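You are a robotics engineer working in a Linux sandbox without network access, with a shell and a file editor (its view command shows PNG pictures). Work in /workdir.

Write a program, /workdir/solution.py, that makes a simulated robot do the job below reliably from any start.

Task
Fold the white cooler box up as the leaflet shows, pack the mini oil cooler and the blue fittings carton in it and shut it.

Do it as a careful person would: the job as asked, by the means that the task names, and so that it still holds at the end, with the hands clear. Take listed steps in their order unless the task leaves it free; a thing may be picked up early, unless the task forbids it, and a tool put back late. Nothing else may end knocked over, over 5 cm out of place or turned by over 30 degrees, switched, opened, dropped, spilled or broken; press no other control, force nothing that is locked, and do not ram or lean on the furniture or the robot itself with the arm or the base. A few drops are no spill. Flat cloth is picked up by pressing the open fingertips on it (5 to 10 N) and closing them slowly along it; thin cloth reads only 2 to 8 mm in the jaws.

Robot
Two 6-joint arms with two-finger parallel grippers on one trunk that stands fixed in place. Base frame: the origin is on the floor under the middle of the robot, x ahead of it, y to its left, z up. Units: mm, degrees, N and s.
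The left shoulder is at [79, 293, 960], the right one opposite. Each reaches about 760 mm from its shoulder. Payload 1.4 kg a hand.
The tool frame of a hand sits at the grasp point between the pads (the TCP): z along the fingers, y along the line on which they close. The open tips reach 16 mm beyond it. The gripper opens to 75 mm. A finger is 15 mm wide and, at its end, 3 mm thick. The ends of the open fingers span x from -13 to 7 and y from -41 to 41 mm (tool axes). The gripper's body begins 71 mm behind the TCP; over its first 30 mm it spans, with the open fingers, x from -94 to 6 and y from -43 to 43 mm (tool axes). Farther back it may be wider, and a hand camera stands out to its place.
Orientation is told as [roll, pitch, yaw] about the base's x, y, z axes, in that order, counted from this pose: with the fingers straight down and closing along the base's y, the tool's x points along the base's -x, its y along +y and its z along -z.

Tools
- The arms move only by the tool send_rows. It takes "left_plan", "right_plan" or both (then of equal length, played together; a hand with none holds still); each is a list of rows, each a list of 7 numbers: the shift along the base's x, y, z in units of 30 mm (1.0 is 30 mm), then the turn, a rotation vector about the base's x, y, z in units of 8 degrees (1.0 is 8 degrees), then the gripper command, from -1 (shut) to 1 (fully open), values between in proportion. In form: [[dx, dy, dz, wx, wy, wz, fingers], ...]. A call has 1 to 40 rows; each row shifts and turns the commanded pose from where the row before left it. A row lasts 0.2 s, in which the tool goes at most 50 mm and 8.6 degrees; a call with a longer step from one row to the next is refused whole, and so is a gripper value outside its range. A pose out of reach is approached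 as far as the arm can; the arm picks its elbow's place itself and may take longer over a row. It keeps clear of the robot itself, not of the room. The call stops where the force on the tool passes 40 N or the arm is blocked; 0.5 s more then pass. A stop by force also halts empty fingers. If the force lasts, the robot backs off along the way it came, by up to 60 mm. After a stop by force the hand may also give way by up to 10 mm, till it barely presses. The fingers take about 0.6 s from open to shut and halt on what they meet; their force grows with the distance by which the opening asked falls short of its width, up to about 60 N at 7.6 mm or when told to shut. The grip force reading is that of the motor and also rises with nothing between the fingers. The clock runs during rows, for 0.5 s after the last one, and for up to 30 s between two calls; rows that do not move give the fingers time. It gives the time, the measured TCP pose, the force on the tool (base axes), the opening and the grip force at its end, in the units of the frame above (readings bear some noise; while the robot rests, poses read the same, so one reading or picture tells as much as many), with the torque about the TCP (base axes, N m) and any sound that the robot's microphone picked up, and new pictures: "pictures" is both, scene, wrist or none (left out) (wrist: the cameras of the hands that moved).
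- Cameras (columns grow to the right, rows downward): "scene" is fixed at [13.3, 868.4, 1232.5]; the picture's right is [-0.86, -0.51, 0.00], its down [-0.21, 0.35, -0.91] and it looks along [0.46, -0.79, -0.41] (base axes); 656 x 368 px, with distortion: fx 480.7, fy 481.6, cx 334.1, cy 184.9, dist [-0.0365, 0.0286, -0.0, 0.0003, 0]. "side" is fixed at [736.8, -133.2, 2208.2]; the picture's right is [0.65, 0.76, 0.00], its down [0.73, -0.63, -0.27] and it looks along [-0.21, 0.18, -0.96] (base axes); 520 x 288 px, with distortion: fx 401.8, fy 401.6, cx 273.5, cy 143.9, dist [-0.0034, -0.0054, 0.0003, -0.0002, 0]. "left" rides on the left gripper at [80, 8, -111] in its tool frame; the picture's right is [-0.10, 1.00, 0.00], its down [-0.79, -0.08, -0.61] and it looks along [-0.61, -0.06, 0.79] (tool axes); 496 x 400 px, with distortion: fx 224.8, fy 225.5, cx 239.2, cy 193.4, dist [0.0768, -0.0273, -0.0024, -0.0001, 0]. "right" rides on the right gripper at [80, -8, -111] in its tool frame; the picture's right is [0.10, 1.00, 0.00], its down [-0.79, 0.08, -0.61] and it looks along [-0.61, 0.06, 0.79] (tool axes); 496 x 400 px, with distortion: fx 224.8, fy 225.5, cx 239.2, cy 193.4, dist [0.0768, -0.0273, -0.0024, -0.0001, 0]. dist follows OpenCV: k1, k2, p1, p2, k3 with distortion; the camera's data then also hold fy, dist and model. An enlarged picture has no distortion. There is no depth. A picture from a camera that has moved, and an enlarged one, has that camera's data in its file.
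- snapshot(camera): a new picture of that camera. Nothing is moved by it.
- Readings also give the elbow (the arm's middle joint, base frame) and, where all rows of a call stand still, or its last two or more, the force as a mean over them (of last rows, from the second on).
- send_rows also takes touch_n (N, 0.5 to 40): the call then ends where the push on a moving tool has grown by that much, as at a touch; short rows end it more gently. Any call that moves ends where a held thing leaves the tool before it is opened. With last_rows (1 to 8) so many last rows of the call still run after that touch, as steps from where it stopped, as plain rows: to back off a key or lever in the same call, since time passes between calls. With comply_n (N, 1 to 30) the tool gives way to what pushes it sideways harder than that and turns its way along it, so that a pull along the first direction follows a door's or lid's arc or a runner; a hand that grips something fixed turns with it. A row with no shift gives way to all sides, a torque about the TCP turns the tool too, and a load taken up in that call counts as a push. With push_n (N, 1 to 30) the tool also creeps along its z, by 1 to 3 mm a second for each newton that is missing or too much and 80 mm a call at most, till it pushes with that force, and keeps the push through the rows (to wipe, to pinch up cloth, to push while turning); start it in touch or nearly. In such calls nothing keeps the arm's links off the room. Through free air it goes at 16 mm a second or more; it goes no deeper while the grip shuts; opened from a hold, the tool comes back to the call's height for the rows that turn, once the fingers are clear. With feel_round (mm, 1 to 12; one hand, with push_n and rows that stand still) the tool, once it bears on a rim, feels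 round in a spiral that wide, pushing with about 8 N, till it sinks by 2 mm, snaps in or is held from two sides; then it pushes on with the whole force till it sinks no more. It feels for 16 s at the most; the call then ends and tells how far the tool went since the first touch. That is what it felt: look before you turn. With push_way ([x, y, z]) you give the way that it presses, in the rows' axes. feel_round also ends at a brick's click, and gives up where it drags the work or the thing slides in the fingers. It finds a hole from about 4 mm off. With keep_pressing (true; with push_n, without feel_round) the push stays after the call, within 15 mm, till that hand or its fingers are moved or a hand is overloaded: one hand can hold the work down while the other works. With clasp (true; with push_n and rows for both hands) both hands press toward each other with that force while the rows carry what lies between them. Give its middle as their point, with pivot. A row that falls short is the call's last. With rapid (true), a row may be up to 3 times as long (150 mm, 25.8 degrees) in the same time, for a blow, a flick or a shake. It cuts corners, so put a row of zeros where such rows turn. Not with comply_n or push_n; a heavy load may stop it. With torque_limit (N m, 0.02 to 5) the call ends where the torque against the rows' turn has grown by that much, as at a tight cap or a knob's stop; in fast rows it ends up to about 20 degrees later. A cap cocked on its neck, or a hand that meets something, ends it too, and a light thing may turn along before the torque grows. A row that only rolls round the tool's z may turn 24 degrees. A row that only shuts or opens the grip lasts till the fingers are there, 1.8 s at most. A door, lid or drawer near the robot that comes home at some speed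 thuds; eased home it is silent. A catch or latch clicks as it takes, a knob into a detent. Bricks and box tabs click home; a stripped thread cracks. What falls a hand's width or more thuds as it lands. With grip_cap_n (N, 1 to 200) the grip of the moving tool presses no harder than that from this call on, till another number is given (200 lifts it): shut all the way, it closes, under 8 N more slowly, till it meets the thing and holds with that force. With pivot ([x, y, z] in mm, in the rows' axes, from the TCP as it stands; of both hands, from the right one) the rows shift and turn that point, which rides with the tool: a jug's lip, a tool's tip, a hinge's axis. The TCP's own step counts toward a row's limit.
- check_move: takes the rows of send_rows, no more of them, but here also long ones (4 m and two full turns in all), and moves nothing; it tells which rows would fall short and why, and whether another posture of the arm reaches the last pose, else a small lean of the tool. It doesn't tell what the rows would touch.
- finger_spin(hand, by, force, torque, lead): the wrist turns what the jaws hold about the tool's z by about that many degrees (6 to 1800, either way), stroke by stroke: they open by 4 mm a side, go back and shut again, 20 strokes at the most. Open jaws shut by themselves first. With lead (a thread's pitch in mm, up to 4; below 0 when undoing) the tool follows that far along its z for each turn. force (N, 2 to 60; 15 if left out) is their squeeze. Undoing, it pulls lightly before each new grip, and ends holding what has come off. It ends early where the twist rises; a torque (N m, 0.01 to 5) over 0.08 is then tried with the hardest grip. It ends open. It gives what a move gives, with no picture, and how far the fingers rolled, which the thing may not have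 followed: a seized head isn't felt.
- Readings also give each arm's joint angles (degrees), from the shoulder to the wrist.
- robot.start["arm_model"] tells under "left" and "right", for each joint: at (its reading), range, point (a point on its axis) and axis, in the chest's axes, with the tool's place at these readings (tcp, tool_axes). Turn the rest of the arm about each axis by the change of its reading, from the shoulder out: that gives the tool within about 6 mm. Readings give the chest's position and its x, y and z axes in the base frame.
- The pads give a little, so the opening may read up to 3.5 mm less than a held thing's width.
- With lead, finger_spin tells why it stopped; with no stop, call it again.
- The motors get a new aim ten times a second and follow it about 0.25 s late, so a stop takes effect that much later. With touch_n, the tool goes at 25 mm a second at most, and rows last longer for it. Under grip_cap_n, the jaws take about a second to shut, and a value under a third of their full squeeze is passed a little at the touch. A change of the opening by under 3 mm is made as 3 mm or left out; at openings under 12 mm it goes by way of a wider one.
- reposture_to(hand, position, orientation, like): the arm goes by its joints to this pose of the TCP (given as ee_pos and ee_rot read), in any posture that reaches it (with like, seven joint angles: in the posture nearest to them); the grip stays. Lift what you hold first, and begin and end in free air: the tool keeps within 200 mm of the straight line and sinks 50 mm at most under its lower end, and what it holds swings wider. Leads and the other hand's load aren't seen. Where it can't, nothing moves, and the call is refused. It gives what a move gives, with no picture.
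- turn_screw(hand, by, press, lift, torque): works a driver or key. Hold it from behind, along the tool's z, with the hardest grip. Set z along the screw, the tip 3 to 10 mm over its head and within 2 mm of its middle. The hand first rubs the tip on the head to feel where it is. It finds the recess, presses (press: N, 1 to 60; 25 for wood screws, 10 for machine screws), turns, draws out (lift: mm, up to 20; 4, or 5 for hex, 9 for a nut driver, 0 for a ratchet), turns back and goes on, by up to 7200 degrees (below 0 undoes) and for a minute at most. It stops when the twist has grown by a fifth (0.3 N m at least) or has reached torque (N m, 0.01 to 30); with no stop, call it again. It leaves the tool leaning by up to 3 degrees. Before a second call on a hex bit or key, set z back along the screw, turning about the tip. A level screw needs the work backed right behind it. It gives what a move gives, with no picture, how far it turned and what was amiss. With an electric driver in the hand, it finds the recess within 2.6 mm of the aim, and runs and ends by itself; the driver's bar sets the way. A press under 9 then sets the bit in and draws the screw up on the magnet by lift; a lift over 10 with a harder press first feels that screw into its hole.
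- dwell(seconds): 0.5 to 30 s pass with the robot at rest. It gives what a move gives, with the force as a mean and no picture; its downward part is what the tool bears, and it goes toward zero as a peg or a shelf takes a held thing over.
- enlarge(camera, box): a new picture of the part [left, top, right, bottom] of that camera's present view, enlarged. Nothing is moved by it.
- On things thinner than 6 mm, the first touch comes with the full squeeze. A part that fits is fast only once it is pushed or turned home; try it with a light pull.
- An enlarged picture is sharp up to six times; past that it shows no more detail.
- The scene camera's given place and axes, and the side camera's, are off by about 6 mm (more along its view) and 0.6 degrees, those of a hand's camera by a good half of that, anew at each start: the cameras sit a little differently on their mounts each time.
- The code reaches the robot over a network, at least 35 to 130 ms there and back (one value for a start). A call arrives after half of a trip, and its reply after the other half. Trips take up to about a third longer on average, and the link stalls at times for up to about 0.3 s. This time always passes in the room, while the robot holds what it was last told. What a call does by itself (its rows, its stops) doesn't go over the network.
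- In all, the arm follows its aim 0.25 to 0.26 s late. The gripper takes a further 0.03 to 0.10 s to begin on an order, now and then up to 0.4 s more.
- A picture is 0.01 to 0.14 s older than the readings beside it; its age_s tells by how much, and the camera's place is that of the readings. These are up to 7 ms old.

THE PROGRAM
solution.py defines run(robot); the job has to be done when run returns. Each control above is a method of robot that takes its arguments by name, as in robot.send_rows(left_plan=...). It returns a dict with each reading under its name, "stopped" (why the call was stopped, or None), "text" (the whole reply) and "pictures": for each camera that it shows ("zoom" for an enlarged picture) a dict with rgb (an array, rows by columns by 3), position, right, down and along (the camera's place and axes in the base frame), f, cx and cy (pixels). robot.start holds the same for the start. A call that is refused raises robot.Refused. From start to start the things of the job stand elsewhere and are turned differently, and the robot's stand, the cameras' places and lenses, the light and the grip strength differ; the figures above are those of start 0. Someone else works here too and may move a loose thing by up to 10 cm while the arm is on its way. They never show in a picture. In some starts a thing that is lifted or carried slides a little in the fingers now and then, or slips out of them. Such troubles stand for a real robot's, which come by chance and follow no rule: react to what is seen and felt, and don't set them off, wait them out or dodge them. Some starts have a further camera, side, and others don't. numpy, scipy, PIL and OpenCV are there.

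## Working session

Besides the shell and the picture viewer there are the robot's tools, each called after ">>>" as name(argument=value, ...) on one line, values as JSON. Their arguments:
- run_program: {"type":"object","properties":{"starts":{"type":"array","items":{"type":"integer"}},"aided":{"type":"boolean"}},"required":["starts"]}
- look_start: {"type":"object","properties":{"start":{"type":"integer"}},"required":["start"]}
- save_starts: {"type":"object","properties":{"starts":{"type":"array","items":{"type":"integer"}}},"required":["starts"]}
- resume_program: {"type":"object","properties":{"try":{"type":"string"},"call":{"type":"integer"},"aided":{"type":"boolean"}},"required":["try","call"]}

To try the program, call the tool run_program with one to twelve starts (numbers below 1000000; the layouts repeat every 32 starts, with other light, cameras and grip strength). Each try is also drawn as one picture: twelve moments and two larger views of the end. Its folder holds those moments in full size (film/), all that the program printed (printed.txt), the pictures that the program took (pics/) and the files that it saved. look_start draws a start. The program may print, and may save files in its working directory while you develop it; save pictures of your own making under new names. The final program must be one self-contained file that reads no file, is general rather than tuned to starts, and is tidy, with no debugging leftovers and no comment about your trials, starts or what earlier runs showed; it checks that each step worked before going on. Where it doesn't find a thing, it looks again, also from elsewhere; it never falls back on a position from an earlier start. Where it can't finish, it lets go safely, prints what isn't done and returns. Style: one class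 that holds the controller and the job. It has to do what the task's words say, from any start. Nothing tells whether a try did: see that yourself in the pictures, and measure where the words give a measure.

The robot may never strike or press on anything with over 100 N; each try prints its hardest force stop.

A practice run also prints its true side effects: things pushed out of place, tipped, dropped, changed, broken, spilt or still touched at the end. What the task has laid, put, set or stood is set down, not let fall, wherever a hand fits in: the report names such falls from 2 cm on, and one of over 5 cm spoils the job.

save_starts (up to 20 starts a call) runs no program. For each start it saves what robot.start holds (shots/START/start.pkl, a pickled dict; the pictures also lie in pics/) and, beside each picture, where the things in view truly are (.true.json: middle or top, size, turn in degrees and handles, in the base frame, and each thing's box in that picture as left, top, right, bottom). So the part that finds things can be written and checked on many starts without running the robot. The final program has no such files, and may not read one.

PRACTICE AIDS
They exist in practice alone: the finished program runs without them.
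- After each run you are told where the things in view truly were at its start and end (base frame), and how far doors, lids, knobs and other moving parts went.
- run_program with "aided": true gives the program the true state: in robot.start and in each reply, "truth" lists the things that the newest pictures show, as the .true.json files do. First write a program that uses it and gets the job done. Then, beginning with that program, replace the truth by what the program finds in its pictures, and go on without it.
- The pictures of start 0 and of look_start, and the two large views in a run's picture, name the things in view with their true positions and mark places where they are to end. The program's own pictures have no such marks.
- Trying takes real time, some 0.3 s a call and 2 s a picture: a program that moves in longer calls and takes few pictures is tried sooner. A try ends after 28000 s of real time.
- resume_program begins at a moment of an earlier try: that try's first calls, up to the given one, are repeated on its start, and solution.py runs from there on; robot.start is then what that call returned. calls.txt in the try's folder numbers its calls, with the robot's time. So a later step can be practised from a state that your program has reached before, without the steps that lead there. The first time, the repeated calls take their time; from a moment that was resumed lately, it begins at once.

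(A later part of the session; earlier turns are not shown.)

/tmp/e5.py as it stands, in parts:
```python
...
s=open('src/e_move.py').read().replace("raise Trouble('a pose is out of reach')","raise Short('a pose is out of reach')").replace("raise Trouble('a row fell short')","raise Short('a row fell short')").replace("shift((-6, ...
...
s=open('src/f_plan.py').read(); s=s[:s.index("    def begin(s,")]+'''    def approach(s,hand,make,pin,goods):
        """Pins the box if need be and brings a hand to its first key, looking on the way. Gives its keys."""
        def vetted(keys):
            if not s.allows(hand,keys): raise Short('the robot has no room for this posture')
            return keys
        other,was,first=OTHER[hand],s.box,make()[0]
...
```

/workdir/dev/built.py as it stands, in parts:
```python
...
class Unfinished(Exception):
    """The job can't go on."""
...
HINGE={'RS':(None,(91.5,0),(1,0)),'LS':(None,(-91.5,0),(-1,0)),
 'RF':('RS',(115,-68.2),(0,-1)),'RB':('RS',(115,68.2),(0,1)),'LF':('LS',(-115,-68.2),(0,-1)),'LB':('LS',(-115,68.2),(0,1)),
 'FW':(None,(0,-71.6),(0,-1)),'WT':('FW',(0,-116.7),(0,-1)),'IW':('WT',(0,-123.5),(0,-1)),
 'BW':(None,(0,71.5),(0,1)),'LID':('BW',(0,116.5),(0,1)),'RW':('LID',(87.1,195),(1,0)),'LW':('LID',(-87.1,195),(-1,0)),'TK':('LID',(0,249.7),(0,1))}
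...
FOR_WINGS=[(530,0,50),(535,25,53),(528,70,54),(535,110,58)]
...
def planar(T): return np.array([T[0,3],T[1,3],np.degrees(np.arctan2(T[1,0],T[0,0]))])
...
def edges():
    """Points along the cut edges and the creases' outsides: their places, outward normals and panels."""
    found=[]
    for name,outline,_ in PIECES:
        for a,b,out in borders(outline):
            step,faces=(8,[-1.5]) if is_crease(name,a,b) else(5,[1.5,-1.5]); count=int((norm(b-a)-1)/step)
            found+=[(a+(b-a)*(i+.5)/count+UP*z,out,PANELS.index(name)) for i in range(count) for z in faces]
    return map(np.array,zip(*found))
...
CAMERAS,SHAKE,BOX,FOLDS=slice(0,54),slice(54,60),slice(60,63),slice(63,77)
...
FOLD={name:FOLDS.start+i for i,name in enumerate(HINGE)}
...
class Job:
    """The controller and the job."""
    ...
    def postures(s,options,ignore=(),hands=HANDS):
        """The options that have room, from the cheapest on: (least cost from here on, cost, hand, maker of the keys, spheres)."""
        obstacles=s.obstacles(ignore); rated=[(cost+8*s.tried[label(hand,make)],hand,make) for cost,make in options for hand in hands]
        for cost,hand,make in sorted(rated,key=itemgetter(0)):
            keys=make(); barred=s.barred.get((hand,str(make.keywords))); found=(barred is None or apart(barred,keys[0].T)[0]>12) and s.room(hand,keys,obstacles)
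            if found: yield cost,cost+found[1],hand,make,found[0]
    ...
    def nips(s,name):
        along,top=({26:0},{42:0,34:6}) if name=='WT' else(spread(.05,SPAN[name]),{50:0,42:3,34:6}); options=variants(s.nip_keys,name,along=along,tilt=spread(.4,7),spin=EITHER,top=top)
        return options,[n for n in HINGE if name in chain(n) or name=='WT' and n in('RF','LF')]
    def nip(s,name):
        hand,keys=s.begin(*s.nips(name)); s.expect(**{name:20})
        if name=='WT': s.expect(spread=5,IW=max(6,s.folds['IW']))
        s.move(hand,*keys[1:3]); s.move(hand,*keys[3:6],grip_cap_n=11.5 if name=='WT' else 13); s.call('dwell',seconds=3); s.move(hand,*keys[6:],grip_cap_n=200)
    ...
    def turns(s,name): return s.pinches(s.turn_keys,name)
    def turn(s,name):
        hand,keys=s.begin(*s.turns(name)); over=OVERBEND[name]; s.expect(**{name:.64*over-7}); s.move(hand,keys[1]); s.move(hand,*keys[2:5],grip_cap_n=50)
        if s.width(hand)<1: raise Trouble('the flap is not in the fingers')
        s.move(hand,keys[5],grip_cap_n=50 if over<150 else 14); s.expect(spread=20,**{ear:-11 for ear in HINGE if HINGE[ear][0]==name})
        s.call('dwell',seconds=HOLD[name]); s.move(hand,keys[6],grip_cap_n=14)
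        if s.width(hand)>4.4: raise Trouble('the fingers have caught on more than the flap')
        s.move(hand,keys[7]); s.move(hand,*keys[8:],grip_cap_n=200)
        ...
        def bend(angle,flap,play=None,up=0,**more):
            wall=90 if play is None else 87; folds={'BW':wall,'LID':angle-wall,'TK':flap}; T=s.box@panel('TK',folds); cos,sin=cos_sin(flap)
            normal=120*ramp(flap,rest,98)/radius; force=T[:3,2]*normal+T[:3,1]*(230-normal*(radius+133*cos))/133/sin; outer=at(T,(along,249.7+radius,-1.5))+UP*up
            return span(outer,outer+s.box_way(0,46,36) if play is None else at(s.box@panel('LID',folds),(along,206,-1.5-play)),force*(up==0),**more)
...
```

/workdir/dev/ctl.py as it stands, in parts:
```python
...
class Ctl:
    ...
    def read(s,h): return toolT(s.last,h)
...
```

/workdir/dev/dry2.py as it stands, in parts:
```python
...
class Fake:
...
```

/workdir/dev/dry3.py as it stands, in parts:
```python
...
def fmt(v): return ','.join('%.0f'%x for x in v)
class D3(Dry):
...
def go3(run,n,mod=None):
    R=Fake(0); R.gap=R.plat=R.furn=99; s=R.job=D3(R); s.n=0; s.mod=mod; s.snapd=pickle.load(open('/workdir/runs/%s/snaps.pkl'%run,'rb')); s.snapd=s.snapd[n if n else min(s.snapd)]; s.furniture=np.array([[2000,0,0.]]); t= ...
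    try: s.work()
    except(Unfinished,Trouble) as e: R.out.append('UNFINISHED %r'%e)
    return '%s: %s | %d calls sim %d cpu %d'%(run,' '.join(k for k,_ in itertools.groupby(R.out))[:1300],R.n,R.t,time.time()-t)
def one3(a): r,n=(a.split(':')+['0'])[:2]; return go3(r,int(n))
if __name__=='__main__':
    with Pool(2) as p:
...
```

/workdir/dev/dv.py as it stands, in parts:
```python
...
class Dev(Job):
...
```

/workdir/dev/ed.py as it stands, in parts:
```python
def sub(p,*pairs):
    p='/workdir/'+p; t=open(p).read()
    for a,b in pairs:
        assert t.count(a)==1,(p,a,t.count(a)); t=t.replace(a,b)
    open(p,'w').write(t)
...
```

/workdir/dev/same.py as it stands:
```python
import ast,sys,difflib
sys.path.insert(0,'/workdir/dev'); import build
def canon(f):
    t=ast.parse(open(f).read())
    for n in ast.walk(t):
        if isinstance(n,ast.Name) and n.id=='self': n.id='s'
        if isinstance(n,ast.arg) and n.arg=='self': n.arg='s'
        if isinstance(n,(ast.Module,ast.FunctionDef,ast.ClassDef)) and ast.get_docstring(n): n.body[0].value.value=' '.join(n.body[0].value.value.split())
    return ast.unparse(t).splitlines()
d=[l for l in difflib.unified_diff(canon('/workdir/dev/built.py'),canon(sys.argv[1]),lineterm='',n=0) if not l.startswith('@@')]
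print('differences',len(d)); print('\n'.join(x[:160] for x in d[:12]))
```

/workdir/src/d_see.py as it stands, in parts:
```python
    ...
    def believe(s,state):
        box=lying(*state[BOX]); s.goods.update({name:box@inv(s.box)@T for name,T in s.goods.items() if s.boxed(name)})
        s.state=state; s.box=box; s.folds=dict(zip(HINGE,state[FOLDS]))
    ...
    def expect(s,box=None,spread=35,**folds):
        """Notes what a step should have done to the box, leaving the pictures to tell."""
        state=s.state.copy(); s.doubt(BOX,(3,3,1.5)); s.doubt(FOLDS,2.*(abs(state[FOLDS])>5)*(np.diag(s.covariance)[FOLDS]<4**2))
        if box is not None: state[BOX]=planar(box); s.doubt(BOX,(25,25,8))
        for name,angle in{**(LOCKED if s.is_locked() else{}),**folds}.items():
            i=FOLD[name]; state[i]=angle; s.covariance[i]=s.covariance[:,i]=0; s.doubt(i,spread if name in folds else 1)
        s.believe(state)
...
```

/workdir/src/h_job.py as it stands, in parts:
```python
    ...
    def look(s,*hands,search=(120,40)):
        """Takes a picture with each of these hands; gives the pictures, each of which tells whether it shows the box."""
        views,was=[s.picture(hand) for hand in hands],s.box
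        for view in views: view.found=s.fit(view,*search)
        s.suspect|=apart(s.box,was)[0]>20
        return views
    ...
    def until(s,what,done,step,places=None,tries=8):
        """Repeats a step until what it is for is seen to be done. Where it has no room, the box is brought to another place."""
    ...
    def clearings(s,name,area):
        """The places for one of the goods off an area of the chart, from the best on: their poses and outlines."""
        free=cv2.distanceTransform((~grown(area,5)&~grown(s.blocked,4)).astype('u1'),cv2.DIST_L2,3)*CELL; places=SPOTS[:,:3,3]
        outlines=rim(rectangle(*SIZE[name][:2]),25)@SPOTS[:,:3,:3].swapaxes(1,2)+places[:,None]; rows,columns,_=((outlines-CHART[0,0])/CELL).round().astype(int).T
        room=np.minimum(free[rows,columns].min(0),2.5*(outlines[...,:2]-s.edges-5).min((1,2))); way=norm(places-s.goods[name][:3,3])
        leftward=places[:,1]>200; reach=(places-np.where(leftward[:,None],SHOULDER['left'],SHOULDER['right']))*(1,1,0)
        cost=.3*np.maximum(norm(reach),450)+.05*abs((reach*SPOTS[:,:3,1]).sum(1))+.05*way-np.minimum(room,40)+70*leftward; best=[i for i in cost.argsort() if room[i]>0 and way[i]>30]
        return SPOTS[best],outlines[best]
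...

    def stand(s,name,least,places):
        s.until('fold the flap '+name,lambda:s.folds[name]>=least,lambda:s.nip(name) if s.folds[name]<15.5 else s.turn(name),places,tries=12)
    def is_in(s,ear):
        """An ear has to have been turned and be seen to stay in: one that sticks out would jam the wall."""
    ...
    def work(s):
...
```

View /tmp/m48.png

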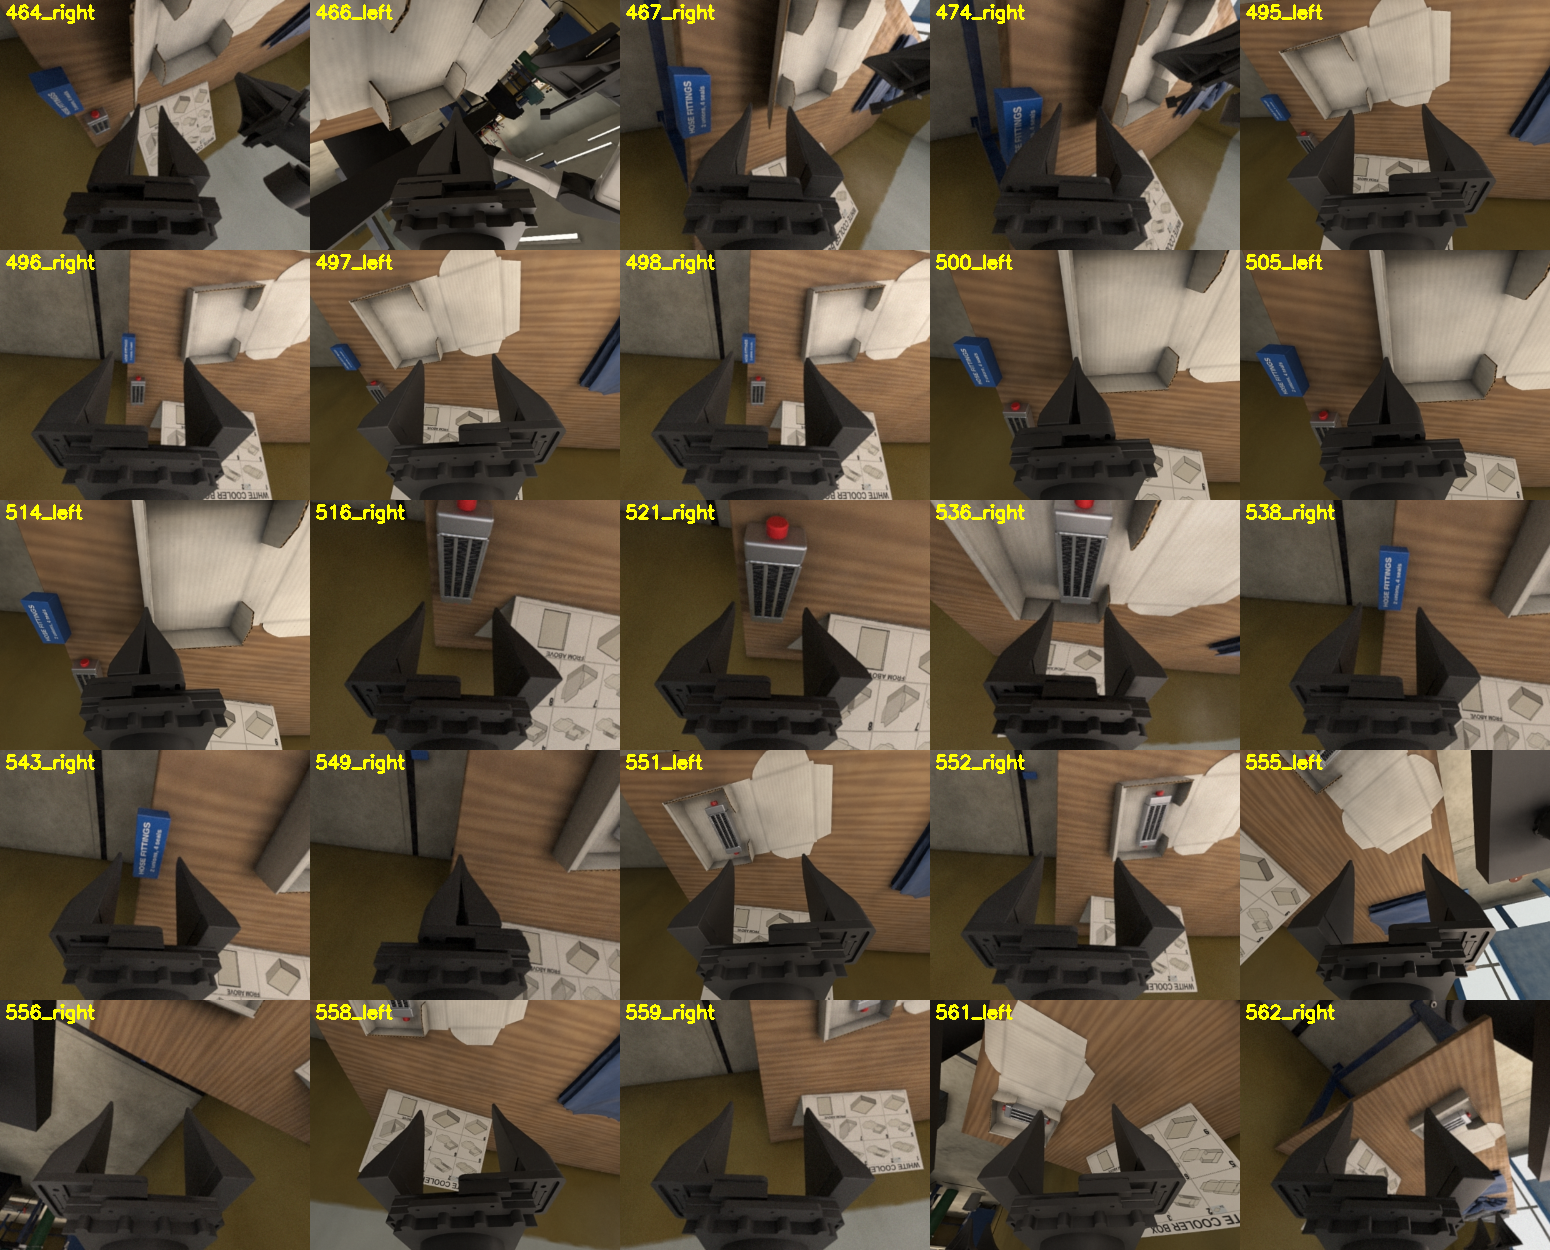

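View /tmp/m70.png

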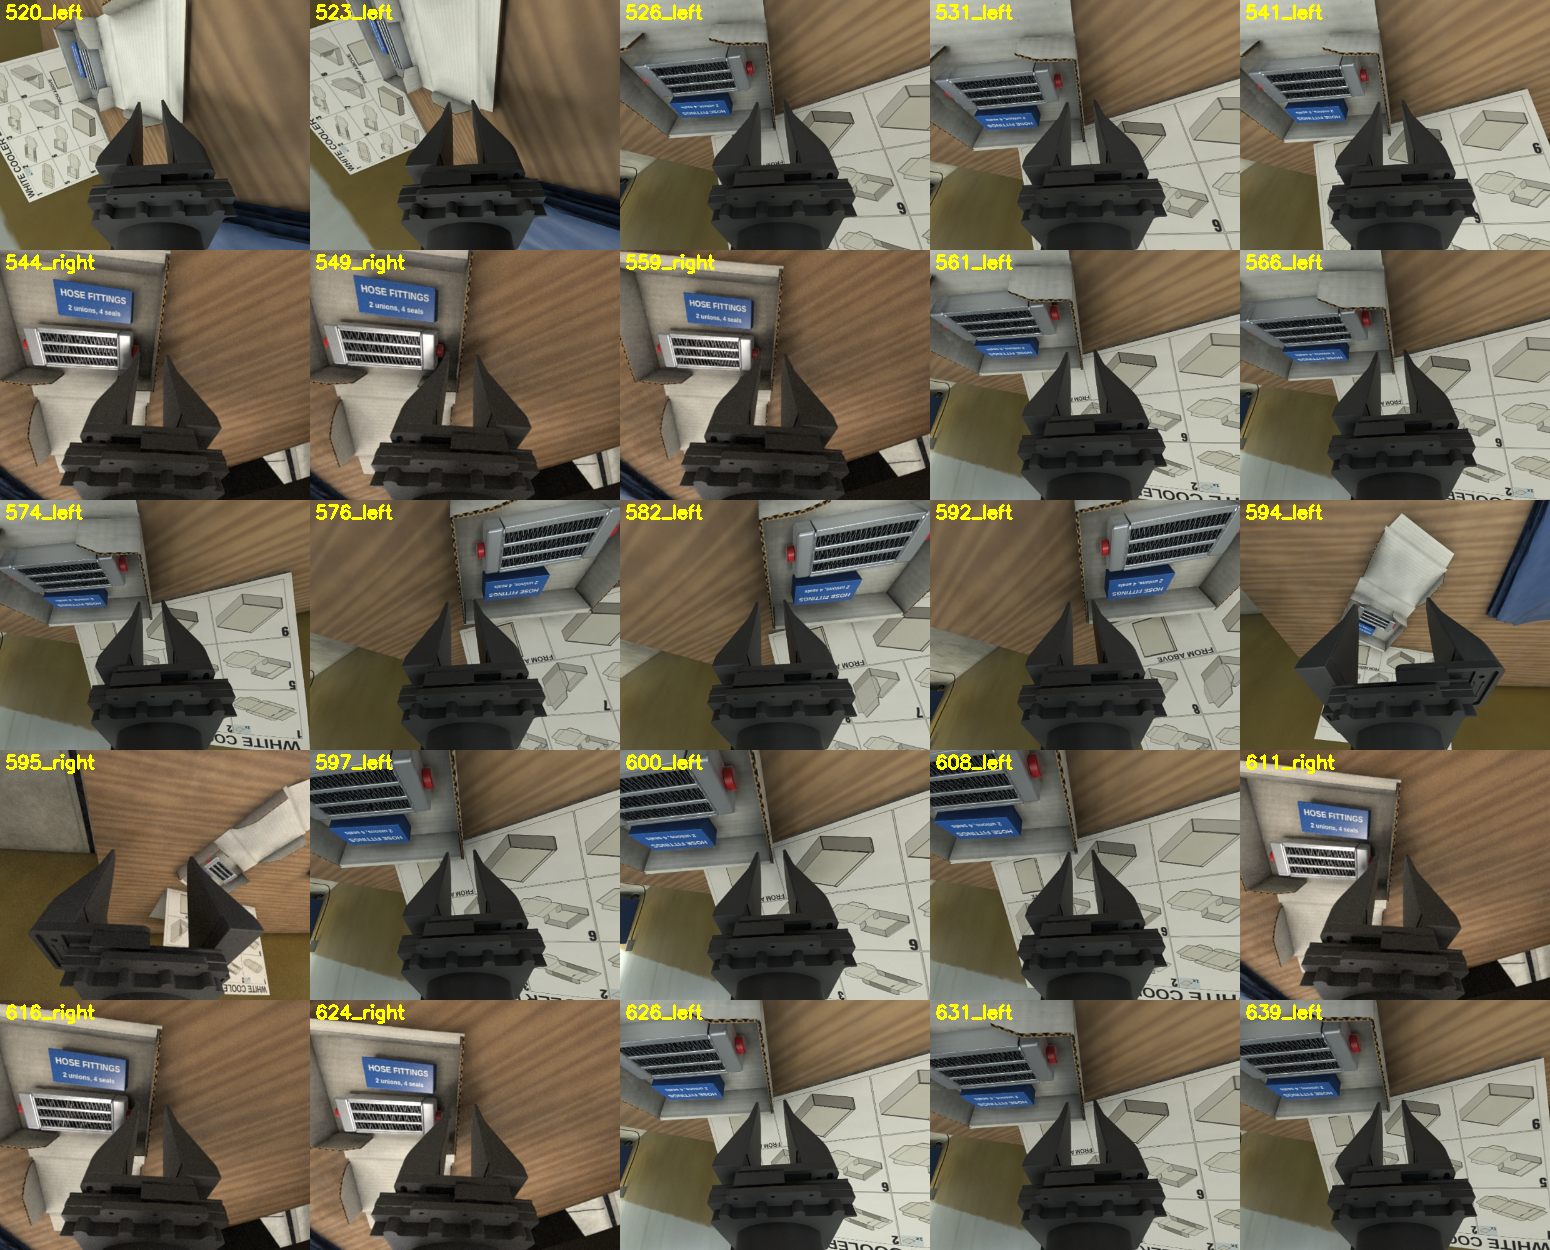

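```bash
cd /workdir; python3 - <<'E'
import cv2,numpy as np,glob
F=[f for f in sorted(glob.glob('runs/098_start2048/pics/*_right.png'))]; keep=[]
for f in F:
    im=cv2.imread(f); b,g,r=cv2.split(im.astype(int)); n=((b>r+50)&(b>g+20)&(b>90)).sum()
    if n>500 and int(f.split('/')[-1][:3])<470: keep.append(f)
keep=[keep[i] for i in np.unique(np.linspace(0,len(keep)-1,20).round().astype(int))]; ims=[]
for f in keep:
    im=cv2.resize(cv2.imread(f),(310,250)); cv2.putText(im,f.split('/')[-1][:-4],(5,18),0,.6,(0,255,255),2); ims.append(im)
ims+=[ims[0]*0]*(-len(ims)%5)
cv2.imwrite('/tmp/m48.png',np.vstack([np.hstack(ims[i:i+5]) for i in range(0,len(ims),5)]))
E
dev/s2.sh 095_start54 120 | grep -n "TK" | cut -c1-160; cat > /tmp/tk.py <<'E'
import sys,pickle; sys.path.insert(0,'/workdir/dev')
from dv import *
S=pickle.load(open('/workdir/runs/095_start54/snaps.pkl','rb'))
n=[n for n in sorted(S) if 12<S[n]['folds']['TK']<42][0]; s=Dev(None,('095_start54',n)); print(n,{k:round(v) for k,v in s.folds.items()},planar(s.box))
for a in(15.6,17,19,22,28,36,41):
    out=[]
    for p in FOR_WINGS:
        st=s.state.copy(); st[BOX]=p; st[FOLD['TK']]=a; s.believe(st)
        out.append((len(list(itertools.islice(s.postures(*s.turns('TK'),hands=['left']),4))),len(list(itertools.islice(s.postures(*s.nips('TK'),hands=['left']),2)))))
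    print(a,out)
E
timeout 60 python3 /tmp/tk.py; grep -n "def allows" -A10 src/e_move.py | cut -c1-220
```

```text
25: nipTK:L(0,0,-1,34) [390 t678]
26: nipTK:L(30,0,-1,34) [402 t696]
27: turnTK:L(0,-22,-1,28) [418 t718]
30: liftTK:L(0,15,-1,0.72) [451 t773]
402 {'RS': 89, 'LS': 89, 'RF': 90, 'RB': 87, 'LF': 90, 'LB': 87, 'FW': 90, 'WT': 91, 'IW': 88, 'BW': 0, 'LID': 0, 'RW': 92, 'LW': 95, 'TK': 24} [531.5 100.4  56.9]
15.6 [(4, 2), (4, 2), (1, 2), (0, 2)]
17 [(4, 2), (4, 2), (3, 2), (0, 2)]
19 [(4, 2), (4, 2), (4, 2), (0, 2)]
22 [(4, 2), (4, 2), (4, 2), (3, 2)]
28 [(4, 2), (4, 2), (4, 2), (4, 2)]
36 [(4, 2), (4, 2), (4, 2), (4, 2)]
41 [(4, 2), (4, 2), (4, 2), (4, 2)]
32:    def allows(s,hand,keys):
33-        """Whether the robot would let a hand go through these keys, even if they were a little nearer to its body."""
34-        joints=[s.joints_for(hand,key.T) for key in keys]
35-        if any(q is None for q in joints): return False
36-        joints=[q+yielding(hand,q,key) for q,key in zip(joints,keys)]; path=[np.linspace(b,a,1+int(abs(b-a).max()/45),endpoint=False)[::-1] for a,b in zip(joints[:1]+joints,joints)]
37-        poses=[s.commanded[hand],*(shift((-4,0,0))@fk(hand,q) for q in np.vstack(path))]; fingers=max(key.width for key in keys)/37.5-1
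38-        rows=[[*row_between(*pair).tolist(),float(min(fingers,1))] for pair in zip(poses,poses[1:])]
39-        return not any('fall short' in name for name in s.robot.check_move(**{hand+'_plan':rows}))
40-    def rows(s,hand,keys,step=30):
41-        start,found=s.key[hand],[]
42-        for key in keys:
```

View /tmp/m48.png

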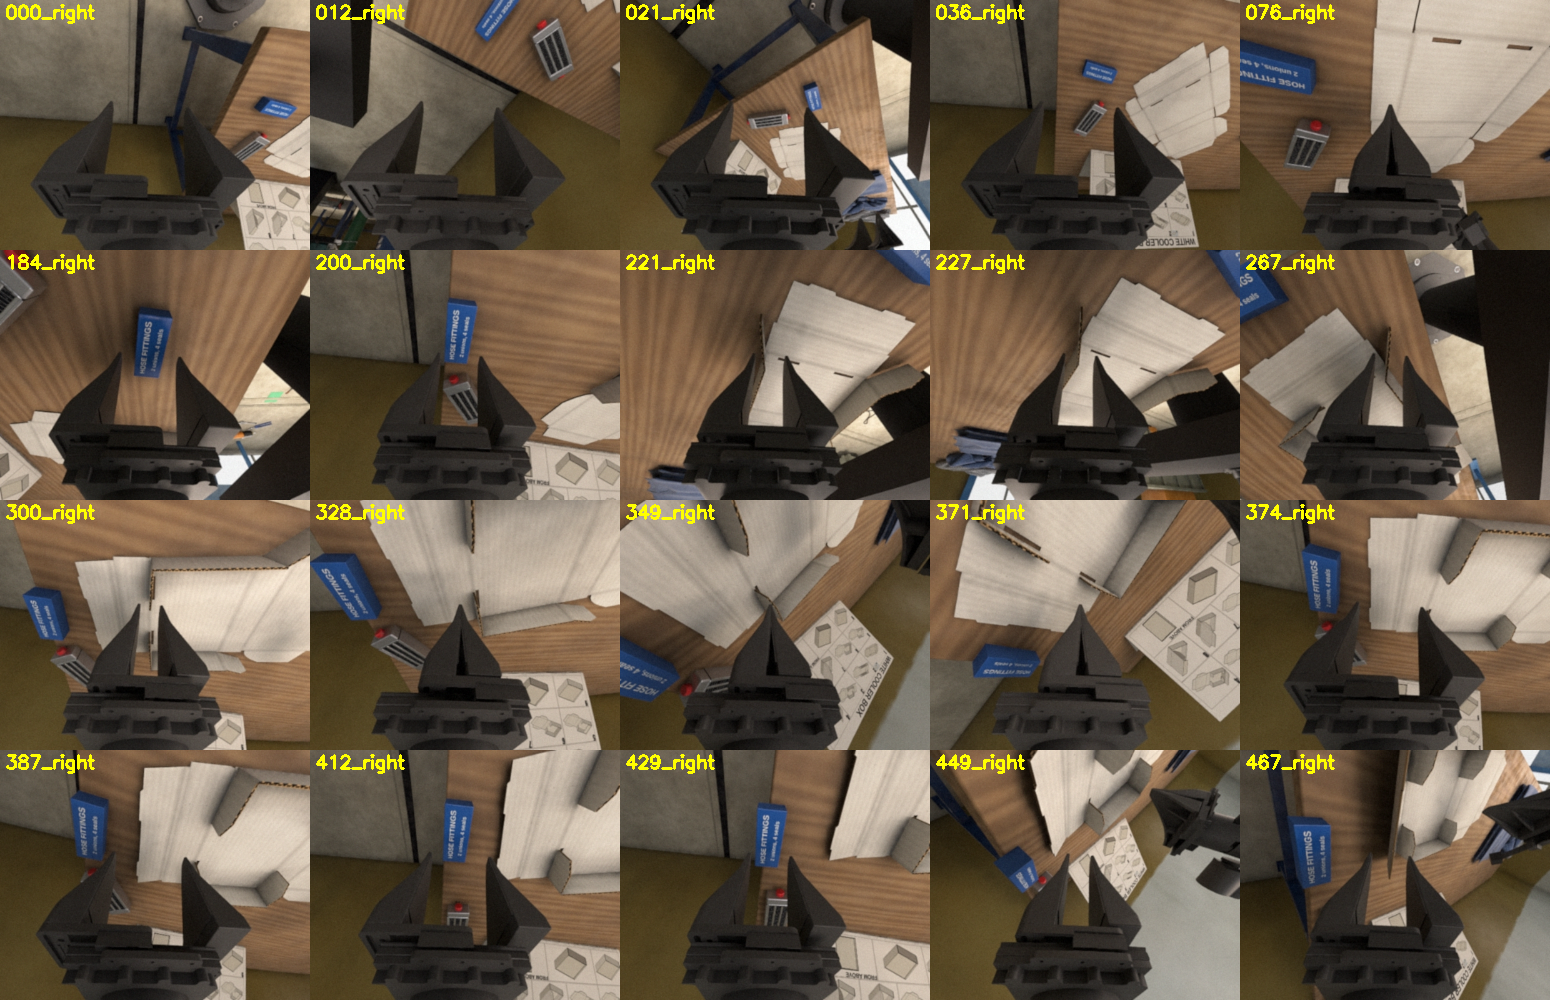

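```bash
cd /workdir; python3 - <<'E'
import sys; sys.path.insert(0,'dev')
from ed import *
sub('src/h_job.py',("-s.edges-5)","-s.edges-14)"),
("""    def stand(s,name,least,places):
        s.until('fold the flap '+name,lambda:s.folds[name]>=least,lambda:s.nip(name) if s.folds[name]<15.5 else s.turn(name),places,tries=12)
""","""    def bend(s,name):
        \"\"\"Where the fingers find no room under a low flap, the box is moved and the flap is nipped again by turns.\"\"\"
        if s.folds[name]<15.5: return s.nip(name)
        try: s.turn(name)
        except NoRoom:
            s.tried['bend',name]+=1
            if s.tried['bend',name]%2 or s.folds[name]>28: raise
            s.nip(name)
    def stand(s,name,least,places):
        s.until('fold the flap '+name,lambda:s.folds[name]>=least,partial(s.bend,name),places,tries=12)
"""))
E
python3 dev/build.py; cat > dev/dry4.py <<'E'
import sys; sys.path.insert(0,'/workdir/dev')
from dry3 import *
class Q:
    def put(s,**f): s.expect(**f); s.look()
    def stand(s,name,least,places): s.put(**{name:88},**{e:-11 for e in HINGE if HINGE[e][0]==name})
    def advance(s,goal): s.expect(goal); s.look()
    def ear(s,name): s.tried[name]+=1; s.put(**{name:87})
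    def fold_front(s): s.put(FW=89,WT=90,IW=88); s.seated=1; s.clicks=2
    def bring(s,places):
        if places is FOR_WINGS: raise Unfinished('OK')
        Job.bring(s,places)
    def shift(s,name,goal): Job.shift(s,name,goal); s.robot.out.append('to(%s)'%fmt(planar(goal)))
class A(Q,Dry): pass
class B(Q,D3): pass
def one4(a):
    R=Fake(int(a) if a.isdigit() else 0); R.gap=R.plat=R.furn=99; s=R.job=(A if a.isdigit() else B)(R); s.n=int(a) if a.isdigit() else 0; s.mod=None; s.furniture=np.array([[2000,0,0.]]); t=time.time()
    if not a.isdigit(): S=pickle.load(open('/workdir/runs/%s/snaps.pkl'%a,'rb')); s.snapd=S[min(S)]
    try: s.work()
    except(Unfinished,Trouble) as e: R.out.append('%s'%e)
    return '%s e%d: %s | %ds'%(a[-2:],s.edges[1],' '.join(k for k in R.out if k[0]!='>' and 'shift' not in k[:5])[:210],time.time()-t)
if __name__=='__main__':
    with Pool(2) as p:
        for o in p.imap_unordered(one4,sys.argv[1:]): print(o,flush=True)
E
timeout 130 python3 dev/dry4.py 0 2 6 7 9 16 17 19 095_start31 095_start29 095_start30 094_start24 094_start25 094_start26 094_start27 095_start28 093_start20 093_start21 095_start54 095_start55 18 15 11 5 1 3 4 8 10 12 13 14 2>&1 | cut -c1-240
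```

```text
0 e-209: to(580,-160,0) to(430,-175,0) to(348,62,9) to(336,6,9) OK | 6s
2 e-196: to(295,-70,90) to(580,-145,0) to(580,-55,30) to(348,62,9) to(336,6,9) OK | 7s
6 e-200: to(595,-145,0) to(580,-55,30) to(348,62,9) to(336,6,9) OK | 6s
7 e-200: to(595,-145,0) to(520,-40,90) to(348,62,9) to(336,6,9) OK | 9s
9 e-195: to(475,-130,0) to(610,-130,0) to(580,-55,0) to(348,62,9) to(336,6,9) OK | 6s
16 e-165: to(385,-70,30) to(610,-100,0) to(550,-25,0) to(348,62,9) to(336,6,9) OK | 7s
17 e-215: to(565,-160,0) NOROOM-shift['mini oil cooler'] NOROOM-shift['mini oil cooler'] NOROOM-shift['mini oil cooler'] NOROOM-shift['mini oil cooler'] NOROOM-shift['mini oil cooler'] NOROOM-shift['mini oil cooler'] NOR | 9s
19 e-160: to(610,-100,0) to(550,-25,0) to(348,62,9) to(336,6,9) OK | 5s
31 e-160: to(370,455,30) NOROOM-shift['mini oil cooler'] NOROOM-shift['mini oil cooler'] NOROOM-shift['mini oil cooler'] NOROOM-shift['mini oil cooler'] NOROOM-shift['mini oil cooler'] NOROOM-shift['mini oil cooler'] NOR | 9s
29 e-170: to(460,-115,0) to(610,-115,0) to(580,-40,0) to(348,62,9) NOROOM-shift['blue fittings carton'] NOROOM-shift['blue fittings carton'] NOROOM-shift['blue fittings carton'] NOROOM-shift['blue fittings carton'] NOROO | 13s
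30 e-210: to(595,-145,0) to(430,-175,0) to(348,62,9) to(336,6,9) OK | 6s
25 e-315: to(348,62,9) to(336,6,9) OK | 4s
26 e-255: to(415,-190,0) to(565,-205,0) to(348,62,9) to(336,6,9) OK | 7s
24 e-295: dragmi:R2 to(340,-190,90) to(595,-235,0) to(445,-235,0) to(348,62,9) to(336,6,9) OK | 18s
27 e-350: to(430,-295,0) to(400,-220,0) to(348,62,9) to(336,6,9) OK | 6s
28 e-265: to(505,-205,0) to(310,-220,0) to(348,62,9) to(336,6,9) OK | 7s
20 e-265: to(475,-145,30) to(325,-205,0) to(505,-205,0) to(348,62,9) to(336,6,9) OK | 7s
21 e-260: to(445,-100,30) to(385,-205,0) to(348,62,9) to(336,6,9) OK | 7s
54 e-300: to(295,-235,0) to(348,62,9) to(336,6,9) OK | 5s
18 e-255: to(356,37,8) to(344,-19,8) OK | 4s
55 e-305: to(310,-250,0) to(356,37,8) to(344,-19,8) OK | 5s
11 e-245: to(430,-190,0) to(580,-190,0) to(348,62,9) to(336,6,9) OK | 5s
15 e-245: to(490,-190,0) to(325,-205,0) to(348,62,9) to(336,6,9) OK | 7s
5 e-302: to(348,62,9) to(336,6,9) OK | 4s
3 e-302: to(475,-235,0) to(310,-250,0) to(348,62,9) to(336,6,9) OK | 6s
1 e-330: to(400,-280,0) NOROOM-shift['mini oil cooler'] NOROOM-shift['mini oil cooler'] NOROOM-shift['mini oil cooler'] NOROOM-shift['mini oil cooler'] NOROOM-shift['mini oil cooler'] NOROOM-shift['mini oil cooler'] NOR | 9s
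8 e-355: to(348,62,9) to(336,6,9) OK | 3s
4 e-299: to(475,-235,0) to(310,-250,0) to(348,62,9) to(336,6,9) OK | 6s
10 e-350: to(348,62,9) to(336,6,9) OK | 3s
13 e-345: to(356,37,8) to(344,-19,8) OK | 3s
12 e-300: to(400,-235,0) to(348,62,9) to(336,6,9) OK | 5s
14 e-290: to(535,-235,0) to(348,62,9) to(336,6,9) OK | 4s
```

```bash
cd /workdir; sed -i "s/for k in R.out if k\[0\]/for k,_ in itertools.groupby(R.out) if k[0]/" dev/dry4.py; timeout 60 python3 dev/dry4.py 17 1 095_start31 095_start29 2>&1 | cut -c1-260; python3 dev/fmt.py /tmp/final_099.py && python3 dev/same.py /tmp/final_099.py; diff /tmp/final_098.py /tmp/final_099.py
```

```text
1 e-330: to(400,-280,0) NOROOM-shift['mini oil cooler'] dragmi:R3 to(356,37,8) to(344,-19,8) OK | 8s
17 e-215: to(565,-160,0) NOROOM-shift['mini oil cooler'] dragmi:R1 to(348,62,9) to(336,6,9) OK | 10s
31 e-160: to(370,455,30) NOROOM-shift['mini oil cooler'] dragmi:R1 to(348,62,9) to(336,6,9) OK | 9s
29 e-170: to(460,-115,0) to(610,-115,0) to(580,-40,0) to(348,62,9) NOROOM-shift['blue fittings carton'] dragbl:R1 to(336,6,9) OK | 12s
2321 lines, widest 120
differences 0

2147c2147
<         room = np.minimum(free[rows, columns].min(0), 2.5 * (outlines[..., :2] - self.edges - 5).min((1, 2)))
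---
>         room = np.minimum(free[rows, columns].min(0), 2.5 * (outlines[..., :2] - self.edges - 14).min((1, 2)))
2212a2213,2224
>     def bend(self, name):
>         """Where the fingers find no room under a low flap, the box is moved and the flap is nipped again by turns."""
>         if self.folds[name] < 15.5:
>             return self.nip(name)
>         try:
>             self.turn(name)
>         except NoRoom:
>             self.tried['bend', name] += 1
>             if self.tried['bend', name] % 2 or self.folds[name] > 28:
>                 raise
>             self.nip(name)
> 
2214,2215c2226,2227
<         self.until('fold the flap ' + name, lambda: self.folds[name] >= least,
<                    lambda: self.nip(name) if self.folds[name] < 15.5 else self.turn(name), places, tries=12)
---
>         self.until('fold the flap ' + name, lambda: self.folds[name] >= least, partial(self.bend, name), places,
>                    tries=12)
```

```bash
cd /workdir; cp /tmp/final_099.py solution.py; python3 -c "import ast;ast.parse(open('solution.py').read())"
```

```text
(no output)
```

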